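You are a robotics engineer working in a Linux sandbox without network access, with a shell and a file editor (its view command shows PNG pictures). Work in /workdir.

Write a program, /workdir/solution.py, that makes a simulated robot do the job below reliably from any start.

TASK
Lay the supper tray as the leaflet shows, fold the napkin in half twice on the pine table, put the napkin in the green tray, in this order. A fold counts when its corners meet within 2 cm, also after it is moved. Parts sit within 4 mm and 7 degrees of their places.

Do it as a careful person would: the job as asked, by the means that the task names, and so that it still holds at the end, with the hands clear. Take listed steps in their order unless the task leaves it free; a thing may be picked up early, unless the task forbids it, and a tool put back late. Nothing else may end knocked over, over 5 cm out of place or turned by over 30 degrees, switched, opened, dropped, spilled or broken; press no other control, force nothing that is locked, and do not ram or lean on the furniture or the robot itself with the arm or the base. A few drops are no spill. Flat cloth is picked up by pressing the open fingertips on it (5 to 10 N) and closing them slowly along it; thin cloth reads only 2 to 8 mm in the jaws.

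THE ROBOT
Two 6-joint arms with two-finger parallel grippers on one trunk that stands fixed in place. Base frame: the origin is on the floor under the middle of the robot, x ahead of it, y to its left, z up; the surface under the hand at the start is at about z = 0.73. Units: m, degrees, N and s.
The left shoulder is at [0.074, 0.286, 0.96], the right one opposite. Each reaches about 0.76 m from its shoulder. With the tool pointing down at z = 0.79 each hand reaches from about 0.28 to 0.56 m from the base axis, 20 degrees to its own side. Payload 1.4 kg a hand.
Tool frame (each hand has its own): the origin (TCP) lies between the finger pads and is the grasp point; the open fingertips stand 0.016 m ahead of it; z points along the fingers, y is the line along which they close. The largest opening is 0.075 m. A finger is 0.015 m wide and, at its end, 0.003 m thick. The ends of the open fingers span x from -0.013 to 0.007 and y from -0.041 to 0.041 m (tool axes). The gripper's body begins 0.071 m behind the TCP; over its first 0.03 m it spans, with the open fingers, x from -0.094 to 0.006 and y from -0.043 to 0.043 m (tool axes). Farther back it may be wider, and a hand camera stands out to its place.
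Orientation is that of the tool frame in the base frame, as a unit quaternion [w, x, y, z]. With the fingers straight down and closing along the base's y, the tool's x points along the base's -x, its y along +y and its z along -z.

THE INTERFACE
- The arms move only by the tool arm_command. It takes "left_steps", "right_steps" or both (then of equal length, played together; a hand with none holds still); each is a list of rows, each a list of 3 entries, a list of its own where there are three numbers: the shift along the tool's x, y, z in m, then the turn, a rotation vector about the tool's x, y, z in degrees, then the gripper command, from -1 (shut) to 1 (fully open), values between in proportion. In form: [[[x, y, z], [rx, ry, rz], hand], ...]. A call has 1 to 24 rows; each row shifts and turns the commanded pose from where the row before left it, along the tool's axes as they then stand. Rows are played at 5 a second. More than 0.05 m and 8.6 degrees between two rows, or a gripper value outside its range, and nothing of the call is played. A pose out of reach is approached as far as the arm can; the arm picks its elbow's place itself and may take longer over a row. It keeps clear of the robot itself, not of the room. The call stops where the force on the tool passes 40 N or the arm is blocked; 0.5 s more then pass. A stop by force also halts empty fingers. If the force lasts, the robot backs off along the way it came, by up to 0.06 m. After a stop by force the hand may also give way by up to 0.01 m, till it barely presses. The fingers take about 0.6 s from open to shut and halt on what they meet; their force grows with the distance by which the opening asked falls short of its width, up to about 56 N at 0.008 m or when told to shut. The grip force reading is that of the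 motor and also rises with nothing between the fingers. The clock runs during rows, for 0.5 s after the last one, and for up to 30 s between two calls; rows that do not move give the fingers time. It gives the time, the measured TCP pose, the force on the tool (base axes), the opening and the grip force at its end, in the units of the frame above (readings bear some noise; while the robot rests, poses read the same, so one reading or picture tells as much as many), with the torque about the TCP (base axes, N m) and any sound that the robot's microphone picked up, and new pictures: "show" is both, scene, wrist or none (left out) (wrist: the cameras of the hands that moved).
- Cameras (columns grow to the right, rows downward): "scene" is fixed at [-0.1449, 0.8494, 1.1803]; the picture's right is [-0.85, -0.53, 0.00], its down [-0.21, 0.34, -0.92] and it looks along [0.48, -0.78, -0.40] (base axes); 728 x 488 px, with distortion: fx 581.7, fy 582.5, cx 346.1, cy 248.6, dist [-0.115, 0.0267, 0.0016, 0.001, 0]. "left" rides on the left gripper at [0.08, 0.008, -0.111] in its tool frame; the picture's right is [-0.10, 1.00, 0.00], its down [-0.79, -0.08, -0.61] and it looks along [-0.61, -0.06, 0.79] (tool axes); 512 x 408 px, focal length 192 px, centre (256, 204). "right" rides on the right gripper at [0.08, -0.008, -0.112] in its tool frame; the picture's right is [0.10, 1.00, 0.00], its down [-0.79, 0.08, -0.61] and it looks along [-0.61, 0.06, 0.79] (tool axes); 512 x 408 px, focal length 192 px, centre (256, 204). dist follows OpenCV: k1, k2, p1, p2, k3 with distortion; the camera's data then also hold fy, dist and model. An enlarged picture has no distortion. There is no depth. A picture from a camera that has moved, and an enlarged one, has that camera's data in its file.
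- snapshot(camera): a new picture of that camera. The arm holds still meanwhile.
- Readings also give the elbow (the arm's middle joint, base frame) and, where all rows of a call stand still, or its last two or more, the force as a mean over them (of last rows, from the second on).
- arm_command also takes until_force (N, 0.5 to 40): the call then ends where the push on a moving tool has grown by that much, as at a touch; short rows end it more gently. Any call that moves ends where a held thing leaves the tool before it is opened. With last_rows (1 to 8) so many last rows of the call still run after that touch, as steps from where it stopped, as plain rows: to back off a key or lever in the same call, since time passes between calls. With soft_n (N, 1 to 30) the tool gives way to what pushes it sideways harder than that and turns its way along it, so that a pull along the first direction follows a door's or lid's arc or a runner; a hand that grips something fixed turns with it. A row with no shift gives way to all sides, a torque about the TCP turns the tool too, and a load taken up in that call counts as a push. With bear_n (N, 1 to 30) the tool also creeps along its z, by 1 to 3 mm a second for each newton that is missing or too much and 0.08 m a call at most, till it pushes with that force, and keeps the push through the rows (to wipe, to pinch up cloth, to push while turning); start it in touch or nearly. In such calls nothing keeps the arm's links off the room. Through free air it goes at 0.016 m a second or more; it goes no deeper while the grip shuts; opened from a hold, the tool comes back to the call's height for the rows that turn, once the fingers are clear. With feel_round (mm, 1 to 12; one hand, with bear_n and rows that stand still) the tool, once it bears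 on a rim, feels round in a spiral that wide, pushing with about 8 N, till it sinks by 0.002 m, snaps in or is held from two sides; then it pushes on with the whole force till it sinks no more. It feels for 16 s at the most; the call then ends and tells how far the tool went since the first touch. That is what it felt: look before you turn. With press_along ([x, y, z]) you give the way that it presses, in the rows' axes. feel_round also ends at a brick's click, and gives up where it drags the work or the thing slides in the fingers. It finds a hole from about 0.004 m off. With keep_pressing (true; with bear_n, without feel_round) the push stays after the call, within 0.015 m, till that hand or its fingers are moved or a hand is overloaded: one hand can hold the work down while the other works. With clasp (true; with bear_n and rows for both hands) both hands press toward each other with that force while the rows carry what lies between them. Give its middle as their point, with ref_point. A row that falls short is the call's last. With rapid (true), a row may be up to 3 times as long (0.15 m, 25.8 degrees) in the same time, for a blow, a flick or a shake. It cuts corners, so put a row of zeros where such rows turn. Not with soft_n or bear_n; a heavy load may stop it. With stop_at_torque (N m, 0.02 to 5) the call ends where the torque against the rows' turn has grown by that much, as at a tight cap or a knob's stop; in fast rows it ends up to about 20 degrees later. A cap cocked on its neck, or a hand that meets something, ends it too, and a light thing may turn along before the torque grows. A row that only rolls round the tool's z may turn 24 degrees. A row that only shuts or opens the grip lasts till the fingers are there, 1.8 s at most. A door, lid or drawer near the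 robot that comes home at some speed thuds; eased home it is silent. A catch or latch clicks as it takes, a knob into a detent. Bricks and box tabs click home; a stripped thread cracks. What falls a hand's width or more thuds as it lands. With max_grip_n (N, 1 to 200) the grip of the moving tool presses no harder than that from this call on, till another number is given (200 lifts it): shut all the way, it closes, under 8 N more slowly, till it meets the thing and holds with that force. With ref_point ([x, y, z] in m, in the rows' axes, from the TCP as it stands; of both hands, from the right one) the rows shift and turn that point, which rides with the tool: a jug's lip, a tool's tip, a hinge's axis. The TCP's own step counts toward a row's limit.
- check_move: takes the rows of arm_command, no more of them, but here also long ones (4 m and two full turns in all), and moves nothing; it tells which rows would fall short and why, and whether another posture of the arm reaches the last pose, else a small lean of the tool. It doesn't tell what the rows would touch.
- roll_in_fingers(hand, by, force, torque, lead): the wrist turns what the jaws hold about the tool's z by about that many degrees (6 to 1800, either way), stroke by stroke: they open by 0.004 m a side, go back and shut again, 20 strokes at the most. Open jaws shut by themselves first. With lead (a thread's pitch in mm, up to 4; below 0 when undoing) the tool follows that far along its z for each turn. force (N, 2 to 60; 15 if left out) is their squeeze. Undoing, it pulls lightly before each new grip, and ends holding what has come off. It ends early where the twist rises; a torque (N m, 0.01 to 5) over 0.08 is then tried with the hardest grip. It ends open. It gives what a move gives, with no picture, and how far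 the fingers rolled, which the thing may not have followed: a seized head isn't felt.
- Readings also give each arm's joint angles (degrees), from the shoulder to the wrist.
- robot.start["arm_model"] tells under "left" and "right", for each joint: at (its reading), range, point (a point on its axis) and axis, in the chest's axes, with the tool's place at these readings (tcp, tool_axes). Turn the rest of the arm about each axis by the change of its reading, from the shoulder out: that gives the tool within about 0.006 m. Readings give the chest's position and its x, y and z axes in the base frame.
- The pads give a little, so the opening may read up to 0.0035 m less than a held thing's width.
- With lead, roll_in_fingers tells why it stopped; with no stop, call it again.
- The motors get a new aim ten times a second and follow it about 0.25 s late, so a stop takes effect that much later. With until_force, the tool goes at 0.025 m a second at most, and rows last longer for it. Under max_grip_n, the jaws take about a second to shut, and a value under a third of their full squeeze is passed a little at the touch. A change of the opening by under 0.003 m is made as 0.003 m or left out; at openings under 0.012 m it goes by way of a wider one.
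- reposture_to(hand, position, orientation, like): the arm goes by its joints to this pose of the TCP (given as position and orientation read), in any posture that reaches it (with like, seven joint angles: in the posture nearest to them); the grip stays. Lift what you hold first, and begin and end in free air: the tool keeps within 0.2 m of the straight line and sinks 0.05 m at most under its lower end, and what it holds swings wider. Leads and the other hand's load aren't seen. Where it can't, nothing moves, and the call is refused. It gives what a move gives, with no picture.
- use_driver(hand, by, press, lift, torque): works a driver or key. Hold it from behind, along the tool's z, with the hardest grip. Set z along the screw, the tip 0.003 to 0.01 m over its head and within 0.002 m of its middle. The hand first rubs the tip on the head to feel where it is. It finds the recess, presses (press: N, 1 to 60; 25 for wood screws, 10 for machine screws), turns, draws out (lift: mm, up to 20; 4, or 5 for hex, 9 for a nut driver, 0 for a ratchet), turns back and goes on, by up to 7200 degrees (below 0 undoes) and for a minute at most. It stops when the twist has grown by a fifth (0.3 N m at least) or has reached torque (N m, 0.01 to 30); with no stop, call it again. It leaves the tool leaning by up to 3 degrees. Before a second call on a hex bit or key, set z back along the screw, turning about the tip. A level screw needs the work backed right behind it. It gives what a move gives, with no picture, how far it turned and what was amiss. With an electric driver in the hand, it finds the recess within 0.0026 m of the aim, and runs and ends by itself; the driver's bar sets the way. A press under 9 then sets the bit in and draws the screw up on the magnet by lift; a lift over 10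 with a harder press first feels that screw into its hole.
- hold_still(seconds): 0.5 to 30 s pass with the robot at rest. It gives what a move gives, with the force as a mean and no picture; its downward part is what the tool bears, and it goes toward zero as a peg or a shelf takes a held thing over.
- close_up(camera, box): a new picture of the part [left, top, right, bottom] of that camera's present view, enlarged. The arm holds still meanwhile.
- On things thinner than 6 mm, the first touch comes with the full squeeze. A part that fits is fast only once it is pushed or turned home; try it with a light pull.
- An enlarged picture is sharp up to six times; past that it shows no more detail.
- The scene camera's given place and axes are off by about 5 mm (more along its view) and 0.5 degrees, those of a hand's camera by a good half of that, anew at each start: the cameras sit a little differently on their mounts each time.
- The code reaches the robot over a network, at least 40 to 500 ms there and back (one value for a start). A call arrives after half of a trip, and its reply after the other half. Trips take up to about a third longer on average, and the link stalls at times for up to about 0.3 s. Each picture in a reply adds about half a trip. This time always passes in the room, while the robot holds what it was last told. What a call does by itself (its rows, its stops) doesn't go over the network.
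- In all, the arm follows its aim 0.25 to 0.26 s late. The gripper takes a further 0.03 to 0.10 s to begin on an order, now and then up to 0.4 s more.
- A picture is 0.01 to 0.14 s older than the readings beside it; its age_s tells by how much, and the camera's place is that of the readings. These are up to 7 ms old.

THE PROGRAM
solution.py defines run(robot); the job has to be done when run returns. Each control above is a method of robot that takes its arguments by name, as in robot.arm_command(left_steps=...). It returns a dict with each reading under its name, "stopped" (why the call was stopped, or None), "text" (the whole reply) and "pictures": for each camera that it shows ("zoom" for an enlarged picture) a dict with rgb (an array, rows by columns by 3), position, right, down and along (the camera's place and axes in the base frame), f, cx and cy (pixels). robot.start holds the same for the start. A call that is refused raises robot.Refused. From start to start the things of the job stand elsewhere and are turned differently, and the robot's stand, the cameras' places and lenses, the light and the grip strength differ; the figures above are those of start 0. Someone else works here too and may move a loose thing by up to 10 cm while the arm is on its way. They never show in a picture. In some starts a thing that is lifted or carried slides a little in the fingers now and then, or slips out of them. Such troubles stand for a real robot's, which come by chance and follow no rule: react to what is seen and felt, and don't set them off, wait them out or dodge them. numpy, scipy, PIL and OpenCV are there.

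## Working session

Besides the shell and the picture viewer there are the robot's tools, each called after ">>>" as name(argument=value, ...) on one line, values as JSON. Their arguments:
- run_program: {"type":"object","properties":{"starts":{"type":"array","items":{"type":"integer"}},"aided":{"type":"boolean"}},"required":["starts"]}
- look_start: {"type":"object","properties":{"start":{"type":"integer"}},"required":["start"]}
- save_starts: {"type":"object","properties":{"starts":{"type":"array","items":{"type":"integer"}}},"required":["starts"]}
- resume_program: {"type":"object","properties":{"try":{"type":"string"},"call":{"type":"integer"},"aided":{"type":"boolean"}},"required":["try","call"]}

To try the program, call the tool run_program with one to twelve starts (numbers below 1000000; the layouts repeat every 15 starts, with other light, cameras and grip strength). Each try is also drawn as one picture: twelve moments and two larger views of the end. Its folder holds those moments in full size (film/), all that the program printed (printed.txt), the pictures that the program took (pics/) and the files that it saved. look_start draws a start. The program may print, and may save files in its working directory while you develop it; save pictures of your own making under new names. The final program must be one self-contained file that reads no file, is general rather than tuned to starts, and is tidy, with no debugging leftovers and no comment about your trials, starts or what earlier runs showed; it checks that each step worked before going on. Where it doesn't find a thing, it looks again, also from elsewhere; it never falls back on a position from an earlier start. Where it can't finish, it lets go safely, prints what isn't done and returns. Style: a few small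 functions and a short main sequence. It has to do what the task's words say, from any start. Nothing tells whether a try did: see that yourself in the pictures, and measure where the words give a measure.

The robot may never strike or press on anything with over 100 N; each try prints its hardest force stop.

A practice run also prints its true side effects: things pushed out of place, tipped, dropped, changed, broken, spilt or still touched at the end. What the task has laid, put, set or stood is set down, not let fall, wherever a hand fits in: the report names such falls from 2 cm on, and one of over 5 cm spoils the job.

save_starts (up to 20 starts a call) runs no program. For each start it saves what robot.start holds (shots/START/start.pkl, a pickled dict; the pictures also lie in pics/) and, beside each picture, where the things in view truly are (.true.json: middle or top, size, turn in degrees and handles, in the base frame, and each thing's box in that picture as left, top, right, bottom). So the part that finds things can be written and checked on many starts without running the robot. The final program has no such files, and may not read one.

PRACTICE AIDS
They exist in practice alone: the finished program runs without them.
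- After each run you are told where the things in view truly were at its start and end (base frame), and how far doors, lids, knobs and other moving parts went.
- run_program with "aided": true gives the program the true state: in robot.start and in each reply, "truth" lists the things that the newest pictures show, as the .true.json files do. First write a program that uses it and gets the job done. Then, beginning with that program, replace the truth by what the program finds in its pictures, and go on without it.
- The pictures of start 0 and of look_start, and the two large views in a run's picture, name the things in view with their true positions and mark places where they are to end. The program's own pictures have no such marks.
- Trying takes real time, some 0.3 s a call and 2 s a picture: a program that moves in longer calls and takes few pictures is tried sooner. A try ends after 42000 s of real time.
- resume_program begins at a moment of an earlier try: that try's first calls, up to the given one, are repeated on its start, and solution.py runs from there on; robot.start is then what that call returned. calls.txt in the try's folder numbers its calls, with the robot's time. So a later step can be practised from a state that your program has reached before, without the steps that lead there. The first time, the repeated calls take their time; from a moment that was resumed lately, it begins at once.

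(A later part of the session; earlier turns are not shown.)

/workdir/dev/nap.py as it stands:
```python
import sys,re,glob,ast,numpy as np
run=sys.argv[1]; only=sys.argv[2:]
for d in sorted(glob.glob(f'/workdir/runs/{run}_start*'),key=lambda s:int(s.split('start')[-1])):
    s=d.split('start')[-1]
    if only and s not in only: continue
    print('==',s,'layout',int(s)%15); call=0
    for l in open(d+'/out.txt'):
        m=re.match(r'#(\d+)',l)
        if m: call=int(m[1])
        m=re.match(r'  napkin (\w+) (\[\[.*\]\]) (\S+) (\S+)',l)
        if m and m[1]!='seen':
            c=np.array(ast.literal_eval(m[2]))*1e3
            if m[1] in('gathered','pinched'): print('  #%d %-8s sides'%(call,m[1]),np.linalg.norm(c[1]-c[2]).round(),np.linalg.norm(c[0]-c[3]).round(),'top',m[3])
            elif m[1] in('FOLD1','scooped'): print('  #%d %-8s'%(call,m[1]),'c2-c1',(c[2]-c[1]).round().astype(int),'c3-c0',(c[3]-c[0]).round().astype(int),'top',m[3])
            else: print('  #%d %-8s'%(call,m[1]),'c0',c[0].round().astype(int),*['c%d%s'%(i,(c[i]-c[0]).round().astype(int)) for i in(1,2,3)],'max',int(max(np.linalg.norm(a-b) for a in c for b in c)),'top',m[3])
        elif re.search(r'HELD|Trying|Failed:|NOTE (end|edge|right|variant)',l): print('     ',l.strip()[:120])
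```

```bash
cd /workdir; python3 dev/nap.py 032; ls runs | tail -5; ls runs/032
```

```text
== 136 layout 1
      NOTE variant A 1
  #221 gathered sides 289.0 291.0 top 0.746
      HELD [1.9, 1.9] [7.6, 5.1]
  #224 pinched  sides 287.0 281.0 top 0.748
  #229 FOLD1    c2-c1 [-4  4  0] c3-c0 [-6  7  0] top 0.743
      NOTE end 2
      HELD [2.3] [12.1]
  #240 scooped  c2-c1 [-4  1  0] c3-c0 [-7  3 -1] top 0.757
      NOTE right end [ 12. 184.]
  #243 down     c0 [ 563 -288  731] c1[-20  81  30] c2[-25  80  11] c3[-8  6  0] max 88 top 0.77
  #246 swept    c0 [ 562 -287  731] c1[-1 -9  0] c2[-5  2  4] c3[-7  5  0] max 15 top 0.758
  #248 FOLD2    c0 [ 562 -287  731] c1[-1 -9  0] c2[-5  2  4] c3[-7  5  0] max 15 top 0.758
      NOTE edge 0
      HELD 8.0
  #256 held     c0 [ 561 -300  732] c1[-2 -1  0] c2[-2 17  2] c3[-8  5 -1] max 18 top 0.772
      Trying again: a move was stopped: left hand out of reach, approached as far as the arm can
  #260 FOLD2    c0 [387  54 731] c1[-3  0  2] c2[-11  20   2] c3[-10   2   0] max 22 top 0.761
      NOTE edge 142
      Trying again: a move was stopped: left hand out of reach, approached as far as the arm can
  #265 FOLD2    c0 [387  54 731] c1[-3  0  2] c2[-11  20   2] c3[-10   2   0] max 22 top 0.761
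      NOTE edge 147
      Trying again: a move was stopped: left hand out of reach, approached as far as the arm can
  #270 FOLD2    c0 [387  54 731] c1[-3  0  2] c2[-11  20   2] c3[-10   2   0] max 22 top 0.761
      NOTE edge 148
      <run_path>.Failed: a move was stopped: left hand out of reach, approached as far as the arm can
== 137 layout 2
      NOTE variant B 2
  #242 gathered sides 291.0 287.0 top 0.746
      HELD [1.9, 1.9] [7.7, 9.0]
  #245 pinched  sides 287.0 281.0 top 0.748
  #250 FOLD1    c2-c1 [-2  3 -1] c3-c0 [-4  4 -1] top 0.745
      NOTE end 0
      HELD [2.6] [5.2]
  #261 scooped  c2-c1 [-4  1  0] c3-c0 [-5  3 -1] top 0.749
      NOTE right end [  8. 180.]
  #264 down     c0 [ 599 -303  732] c1[-23  88  26] c2[-27  88  18] c3[-5  5 -1] max 94 top 0.771
  #267 swept    c0 [ 599 -303  732] c1[ 1 -4  0] c2[-1  5  2] c3[-5  5 -1] max 10 top 0.751
  #269 FOLD2    c0 [ 599 -303  732] c1[ 1 -4  0] c2[-1  5  2] c3[-5  5 -1] max 10 top 0.751
      NOTE edge 4
      HELD 1.9
  #277 held     c0 [ 596 -319  731] c1[ 1 -4  1] c2[ 7 14  3] c3[-5  5  0] max 19 top 0.758
  #280 carried  c0 [449  29 731] c1[2 1 1] c2[ 7 22  2] c3[-4  6  0] max 23 top 0.805
  #282 carried  c0 [431 148 737] c1[1 1 1] c2[10 23  0] c3[-6  1 -1] max 27 top 0.772
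  #286 TRAY     c0 [431 148 737] c1[1 1 1] c2[10 22  0] c3[-6  1 -1] max 26 top 0.762
== 138 layout 3
      NOTE variant C 3
  #227 gathered sides 286.0 293.0 top 0.746
      HELD [1.6, 1.6] [6.8, 8.7]
  #230 pinched  sides 286.0 278.0 top 0.747
  #235 FOLD1    c2-c1 [-5  7 -1] c3-c0 [-7  9  0] top 0.743
      NOTE end 1
      HELD [2.4] [9.3]
  #245 scooped  c2-c1 [-5  2  0] c3-c0 [-9  6 -1] top 0.754
      NOTE right end [  9. 182.]
  #248 down     c0 [ 562 -295  731] c1[-18  87  27] c2[-23  85  18] c3[-9  9  0] max 92 top 0.769
  #251 swept    c0 [ 562 -295  731] c1[-2 -4  1] c2[-6  8  4] c3[-9  9  0] max 14 top 0.758
  #255 ironed   c0 [ 552 -407  731] c1[-2 -4  1] c2[-6  7  3] c3[-8 10  0] max 15 top 0.752
  #257 FOLD2    c0 [ 552 -407  731] c1[-2 -4  1] c2[-6  7  3] c3[-8 10  0] max 15 top 0.752
      Trying again: the napkin is out of reach
  #259 FOLD2    c0 [ 552 -407  731] c1[-2 -4  1] c2[-6  7  3] c3[-8 10  0] max 15 top 0.752
      Trying again: the napkin is out of reach
  #261 FOLD2    c0 [ 552 -407  731] c1[-2 -4  1] c2[-6  7  3] c3[-8 10  0] max 15 top 0.752
      Trying again: the napkin is out of reach
  #263 FOLD2    c0 [ 552 -407  731] c1[-2 -4  1] c2[-6  7  3] c3[-8 10  0] max 15 top 0.752
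      <run_path>.Failed: the napkin is out of reach
== 139 layout 4
      NOTE variant A 4
      Trying the tea cup again: the fingers did not get round the tea cup
      Trying the tea cup again: the tea cup is no longer there
      Trying the tea cup again: the tea cup is no longer there
      Trying the tea cup again: the tea cup is no longer there
      Trying again: a pose is out of reach
  #466 gathered sides 284.0 289.0 top 0.746
      HELD [1.8, 0.0] [5.0, 3.8]
  #469 pinched  sides 286.0 298.0 top 0.747
      Trying again: a move was stopped: stopped in row 2 (right hand): the force on the tool passed its limit at 40 N (the rea
      Trying again: a stroke was stopped: stopped in row 24 (right hand): the arm was blocked (hand on something outside); the
      <run_path>.Failed: a pose is out of reach
== 140 layout 5
      NOTE variant B 5
  #207 gathered sides 286.0 295.0 top 0.746
      HELD [1.9, 1.9] [5.4, 7.4]
  #210 pinched  sides 286.0 283.0 top 0.746
  #215 FOLD1    c2-c1 [-2  4 -1] c3-c0 [-6  5 -1] top 0.744
      NOTE end 4
      HELD [2.6] [6.0]
  #226 scooped  c2-c1 [-6  0  0] c3-c0 [-8  2 -1] top 0.748
      NOTE right end [ 14. 182.]
  #229 down     c0 [ 654 -242  732] c1[-17  83  26] c2[-29  81   2] c3[-7  4 -1] max 88 top 0.779
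  #232 swept    c0 [ 658 -260  732] c1[2 1 0] c2[-5  4  4] c3[-8  3 -1] max 10 top 0.753
  #234 FOLD2    c0 [ 658 -260  732] c1[2 1 0] c2[-5  4  4] c3[-8  3 -1] max 10 top 0.753
      NOTE edge 4
      HELD 2.4
  #242 held     c0 [ 657 -274  732] c1[1 3 1] c2[-6  7  2] c3[-8  4 -1] max 9 top 0.754
  #246 carried  c0 [530 131 732] c1[1 4 1] c2[-8  6  2] c3[-9  1 -1] max 10 top 0.812
  #248 carried  c0 [493 249 737] c1[1 4 1] c2[-6  5  2] c3[-7 -1 -1] max 9 top 0.774
  #252 TRAY     c0 [493 249 737] c1[1 4 1] c2[-6  5  2] c3[-7 -1 -1] max 9 top 0.758
== 141 layout 6
      NOTE variant C 6
  #250 gathered sides 289.0 291.0 top 0.753
      HELD [1.9, 1.9] [4.0, 9.4]
  #253 pinched  sides 287.0 272.0 top 0.755
  #258 FOLD1    c2-c1 [-1  3  0] c3-c0 [-9  5 -1] top 0.744
      NOTE end 27
      Trying again: a pose is out of reach
  #262 FOLD1    c2-c1 [-1  3  0] c3-c0 [-9  5 -1] top 0.744
      NOTE end 15
      HELD [2.4] [12.2]
  #273 scooped  c2-c1 [-6  2 -1] c3-c0 [-9  4 -1] top 0.755
      NOTE right end [ 29. 151.]
  #276 down     c0 [ 654 -299  732] c1[-165  120   25] c2[-194  133    5] c3[-10  -3  -1] max 235 top 0.775
  #279 swept    c0 [ 654 -298  732] c1[-181   82   26] c2[-207   93   17] c3[-9 -4 -1] max 227 top 0.772
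  #283 ironed   c0 [ 655 -276  732] c1[-188    2   42] c2[-223    6   26] c3[-9 -5 -1] max 224 top 0.774
  #285 FOLD2    c0 [ 655 -276  732] c1[-188    2   42] c2[-223    6   26] c3[-9 -5 -1] max 224 top 0.774
      Trying again: the napkin is out of reach
  #287 FOLD2    c0 [ 655 -276  732] c1[-188    2   42] c2[-223    6   26] c3[-9 -5 -1] max 224 top 0.774
      Trying again: the napkin is out of reach
  #289 FOLD2    c0 [ 655 -276  732] c1[-188    2   42] c2[-223    6   26] c3[-9 -5 -1] max 224 top 0.774
      Trying again: the napkin is out of reach
  #291 FOLD2    c0 [ 655 -276  732] c1[-188    2   42] c2[-223    6   26] c3[-9 -5 -1] max 224 top 0.774
      <run_path>.Failed: the napkin is out of reach
== 142 layout 7
      NOTE variant A 7
  #214 gathered sides 289.0 291.0 top 0.746
      HELD [1.8, 1.8] [5.1, 7.5]
  #217 pinched  sides 286.0 281.0 top 0.746
  #222 FOLD1    c2-c1 [-2  2  0] c3-c0 [-5  8  0] top 0.743
      NOTE end 1
      HELD [2.7] [7.5]
  #233 scooped  c2-c1 [-4 -1  0] c3-c0 [-8  2 -1] top 0.751
      NOTE right end [  9. 182.]
  #236 down     c0 [ 654 -244  732] c1[-15  67  25] c2[-23  70   3] c3[-8  2 -1] max 73 top 0.783
  #239 swept    c0 [ 658 -247  732] c1[ -3 -13  -1] c2[-4 -5  1] c3[-9  3 -1] max 17 top 0.751
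  #241 FOLD2    c0 [ 658 -247  732] c1[ -3 -13  -1] c2[-4 -5  1] c3[-9  3 -1] max 17 top 0.751
      NOTE edge 7
      HELD 2.5
  #249 held     c0 [ 656 -256  732] c1[-2 -4  0] c2[-4  7  2] c3[-9  3 -1] max 11 top 0.764
  #252 carried  c0 [554 113 732] c1[-2 -1  0] c2[-3 10  2] c3[-8  3 -1] max 11 top 0.813
  #254 carried  c0 [555 239 737] c1[-3  1  1] c2[-3 11  2] c3[-7  3 -1] max 11 top 0.777
  #258 TRAY     c0 [555 239 737] c1[-2  1  1] c2[-3 10  2] c3[-7  3 -1] max 10 top 0.755
== 144 layout 9
      NOTE variant B 9
  #212 gathered sides 287.0 291.0 top 0.746
      HELD [1.8, 2.0] [7.9, 9.0]
  #214 pinched  sides 287.0 281.0 top 0.751
  #219 FOLD1    c2-c1 [-5  5  0] c3-c0 [-7  9  0] top 0.744
      NOTE end 3
      HELD [2.5] [7.3]
  #229 scooped  c2-c1 [-6  0  0] c3-c0 [-9  4 -1] top 0.752
      NOTE right end [  9. 183.]
  #232 down     c0 [ 654 -241  732] c1[-18  76  26] c2[-25  74   3] c3[-9  5 -1] max 82 top 0.783
  #235 swept    c0 [ 658 -250  732] c1[ -5 -10  -1] c2[-6  0  1] c3[-10   5  -1] max 15 top 0.762
  #237 FOLD2    c0 [ 658 -250  732] c1[ -5 -10  -1] c2[-6  0  1] c3[-10   5  -1] max 15 top 0.762
      NOTE edge 5
      HELD 2.5
  #245 held     c0 [ 656 -265  732] c1[-5 -3  0] c2[-5  7  2] c3[-10   4  -1] max 10 top 0.759
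  #248 carried  c0 [526 103 732] c1[-4  0  1] c2[-5 10  2] c3[-9  4 -1] max 11 top 0.809
  #250 carried  c0 [527 230 737] c1[-4  1  1] c2[-5 11  2] c3[-8  3 -1] max 12 top 0.772
  #254 TRAY     c0 [527 230 737] c1[-4  1  1] c2[-5 10  2] c3[-8  3 -1] max 11 top 0.76
== 145 layout 10
      <run_path>.Failed: the trays were not found
== 147 layout 12
      NOTE variant C 12
  #232 gathered sides 285.0 292.0 top 0.746
      HELD [1.7, 1.7] [5.3, 7.5]
  #234 pinched  sides 286.0 281.0 top 0.746
  #239 FOLD1    c2-c1 [ 0  4 -1] c3-c0 [-8  6  0] top 0.744
      NOTE end 2
      HELD [2.8] [7.9]
  #250 scooped  c2-c1 [-1  1  0] c3-c0 [-10   1  -1] top 0.752
      NOTE right end [  9. 179.]
  #253 down     c0 [ 566 -292  732] c1[-24  88  27] c2[-25  86  11] c3[-10   3  -1] max 95 top 0.77
  #256 swept    c0 [ 566 -292  731] c1[ 0 -2  1] c2[-2  8  3] c3[-10   3   0] max 11 top 0.76
  #260 ironed   c0 [ 546 -412  731] c1[ 0 -2  1] c2[0 7 3] c3[-10   4   0] max 11 top 0.759
  #262 FOLD2    c0 [ 546 -412  731] c1[ 0 -2  1] c2[0 7 3] c3[-10   4   0] max 11 top 0.759
      NOTE edge -4
      HELD 2.8
  #270 held     c0 [ 541 -431  732] c1[-2  0  1] c2[20 52 -1] c3[-10   4  -1] max 56 top 0.761
  #274 carried  c0 [549  38 732] c1[-1  1  1] c2[-5 53  0] c3[-10  -1  -1] max 54 top 0.804
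  #276 carried  c0 [509 158 737] c1[-2  2  1] c2[-2 32  0] c3[-11  -2  -1] max 35 top 0.77
  #280 TRAY     c0 [509 158 737] c1[-1  2  1] c2[-1 32  0] c3[-11  -2  -1] max 35 top 0.764
== 148 layout 13
      NOTE variant A 13
      <run_path>.Failed: the second chopstick was not found
  #205 gathered sides 288.0 295.0 top 0.746
      HELD [1.9, 1.9] [8.6, 8.5]
  #208 pinched  sides 288.0 281.0 top 0.749
  #213 FOLD1    c2-c1 [-5  6  1] c3-c0 [-4 10  0] top 0.743
      NOTE end 1
      HELD [2.2] [6.3]
  #224 scooped  c2-c1 [-11   2   0] c3-c0 [-8  4 -1] top 0.751
      NOTE right end [ 14. 184.]
  #227 down     c0 [ 562 -286  732] c1[-18  86  26] c2[-29  84  18] c3[-8  6 -1] max 91 top 0.769
  #230 swept    c0 [ 562 -285  731] c1[ 3 -6  1] c2[-6  0  3] c3[-8  5  0] max 15 top 0.76
  #232 FOLD2    c0 [ 562 -285  731] c1[ 3 -6  1] c2[-6  0  3] c3[-8  5  0] max 15 top 0.76
      NOTE edge 3
      HELD 2.6
  #240 held     c0 [ 560 -295  732] c1[2 3 0] c2[-6 10  2] c3[-8  6 -1] max 11 top 0.759
  #244 carried  c0 [422 125 732] c1[1 4 1] c2[-7 11  2] c3[-8  5 -1] max 13 top 0.808
  #246 carried  c0 [429 253 737] c1[1 3 1] c2[-7  9  2] c3[-8  2 -1] max 11 top 0.77
  #250 TRAY     c0 [429 253 737] c1[1 3 1] c2[-6  8  2] c3[-8  2 -1] max 10 top 0.758
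== 149 layout 14
      NOTE variant C 14
  #229 gathered sides 286.0 290.0 top 0.746
      HELD [1.8, 1.8] [8.1, 7.5]
  #232 pinched  sides 288.0 282.0 top 0.75
  #237 FOLD1    c2-c1 [-2  6  0] c3-c0 [ 0  7 -1] top 0.745
      NOTE end 1
      HELD [2.2] [10.5]
  #248 scooped  c2-c1 [ 0  3 -1] c3-c0 [-1  4 -1] top 0.755
      NOTE right end [  9. 189.]
  #251 down     c0 [ 606 -284  732] c1[-23  95  24] c2[-22  92   2] c3[-2  7 -1] max 100 top 0.779
  #254 swept    c0 [ 606 -284  731] c1[-1  0  1] c2[-3 10  3] c3[-2  7  0] max 10 top 0.759
  #258 ironed   c0 [ 607 -289  731] c1[0 0 1] c2[-2 10  3] c3[-1  6  0] max 10 top 0.758
  #260 FOLD2    c0 [ 607 -289  731] c1[0 0 1] c2[-2 10  3] c3[-1  6  0] max 10 top 0.758
      NOTE edge 3
      HELD 2.9
  #268 held     c0 [ 604 -301  731] c1[-2  3  2] c2[ 5 25  2] c3[-2  7  0] max 25 top 0.76
  #271 carried  c0 [481  21 731] c1[-1  3  2] c2[ 0 28  2] c3[-2  7  0] max 28 top 0.806
  #273 carried  c0 [460 140 737] c1[-1  5  0] c2[ 4 31  1] c3[-6  1 -1] max 31 top 0.768
  #277 TRAY     c0 [460 140 737] c1[0 4 0] c2[ 5 29  1] c3[-6  1 -1] max 30 top 0.765
032_start144
032_start145
032_start147
032_start148
032_start149ls: cannot access 'runs/032': No such file or directory
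```

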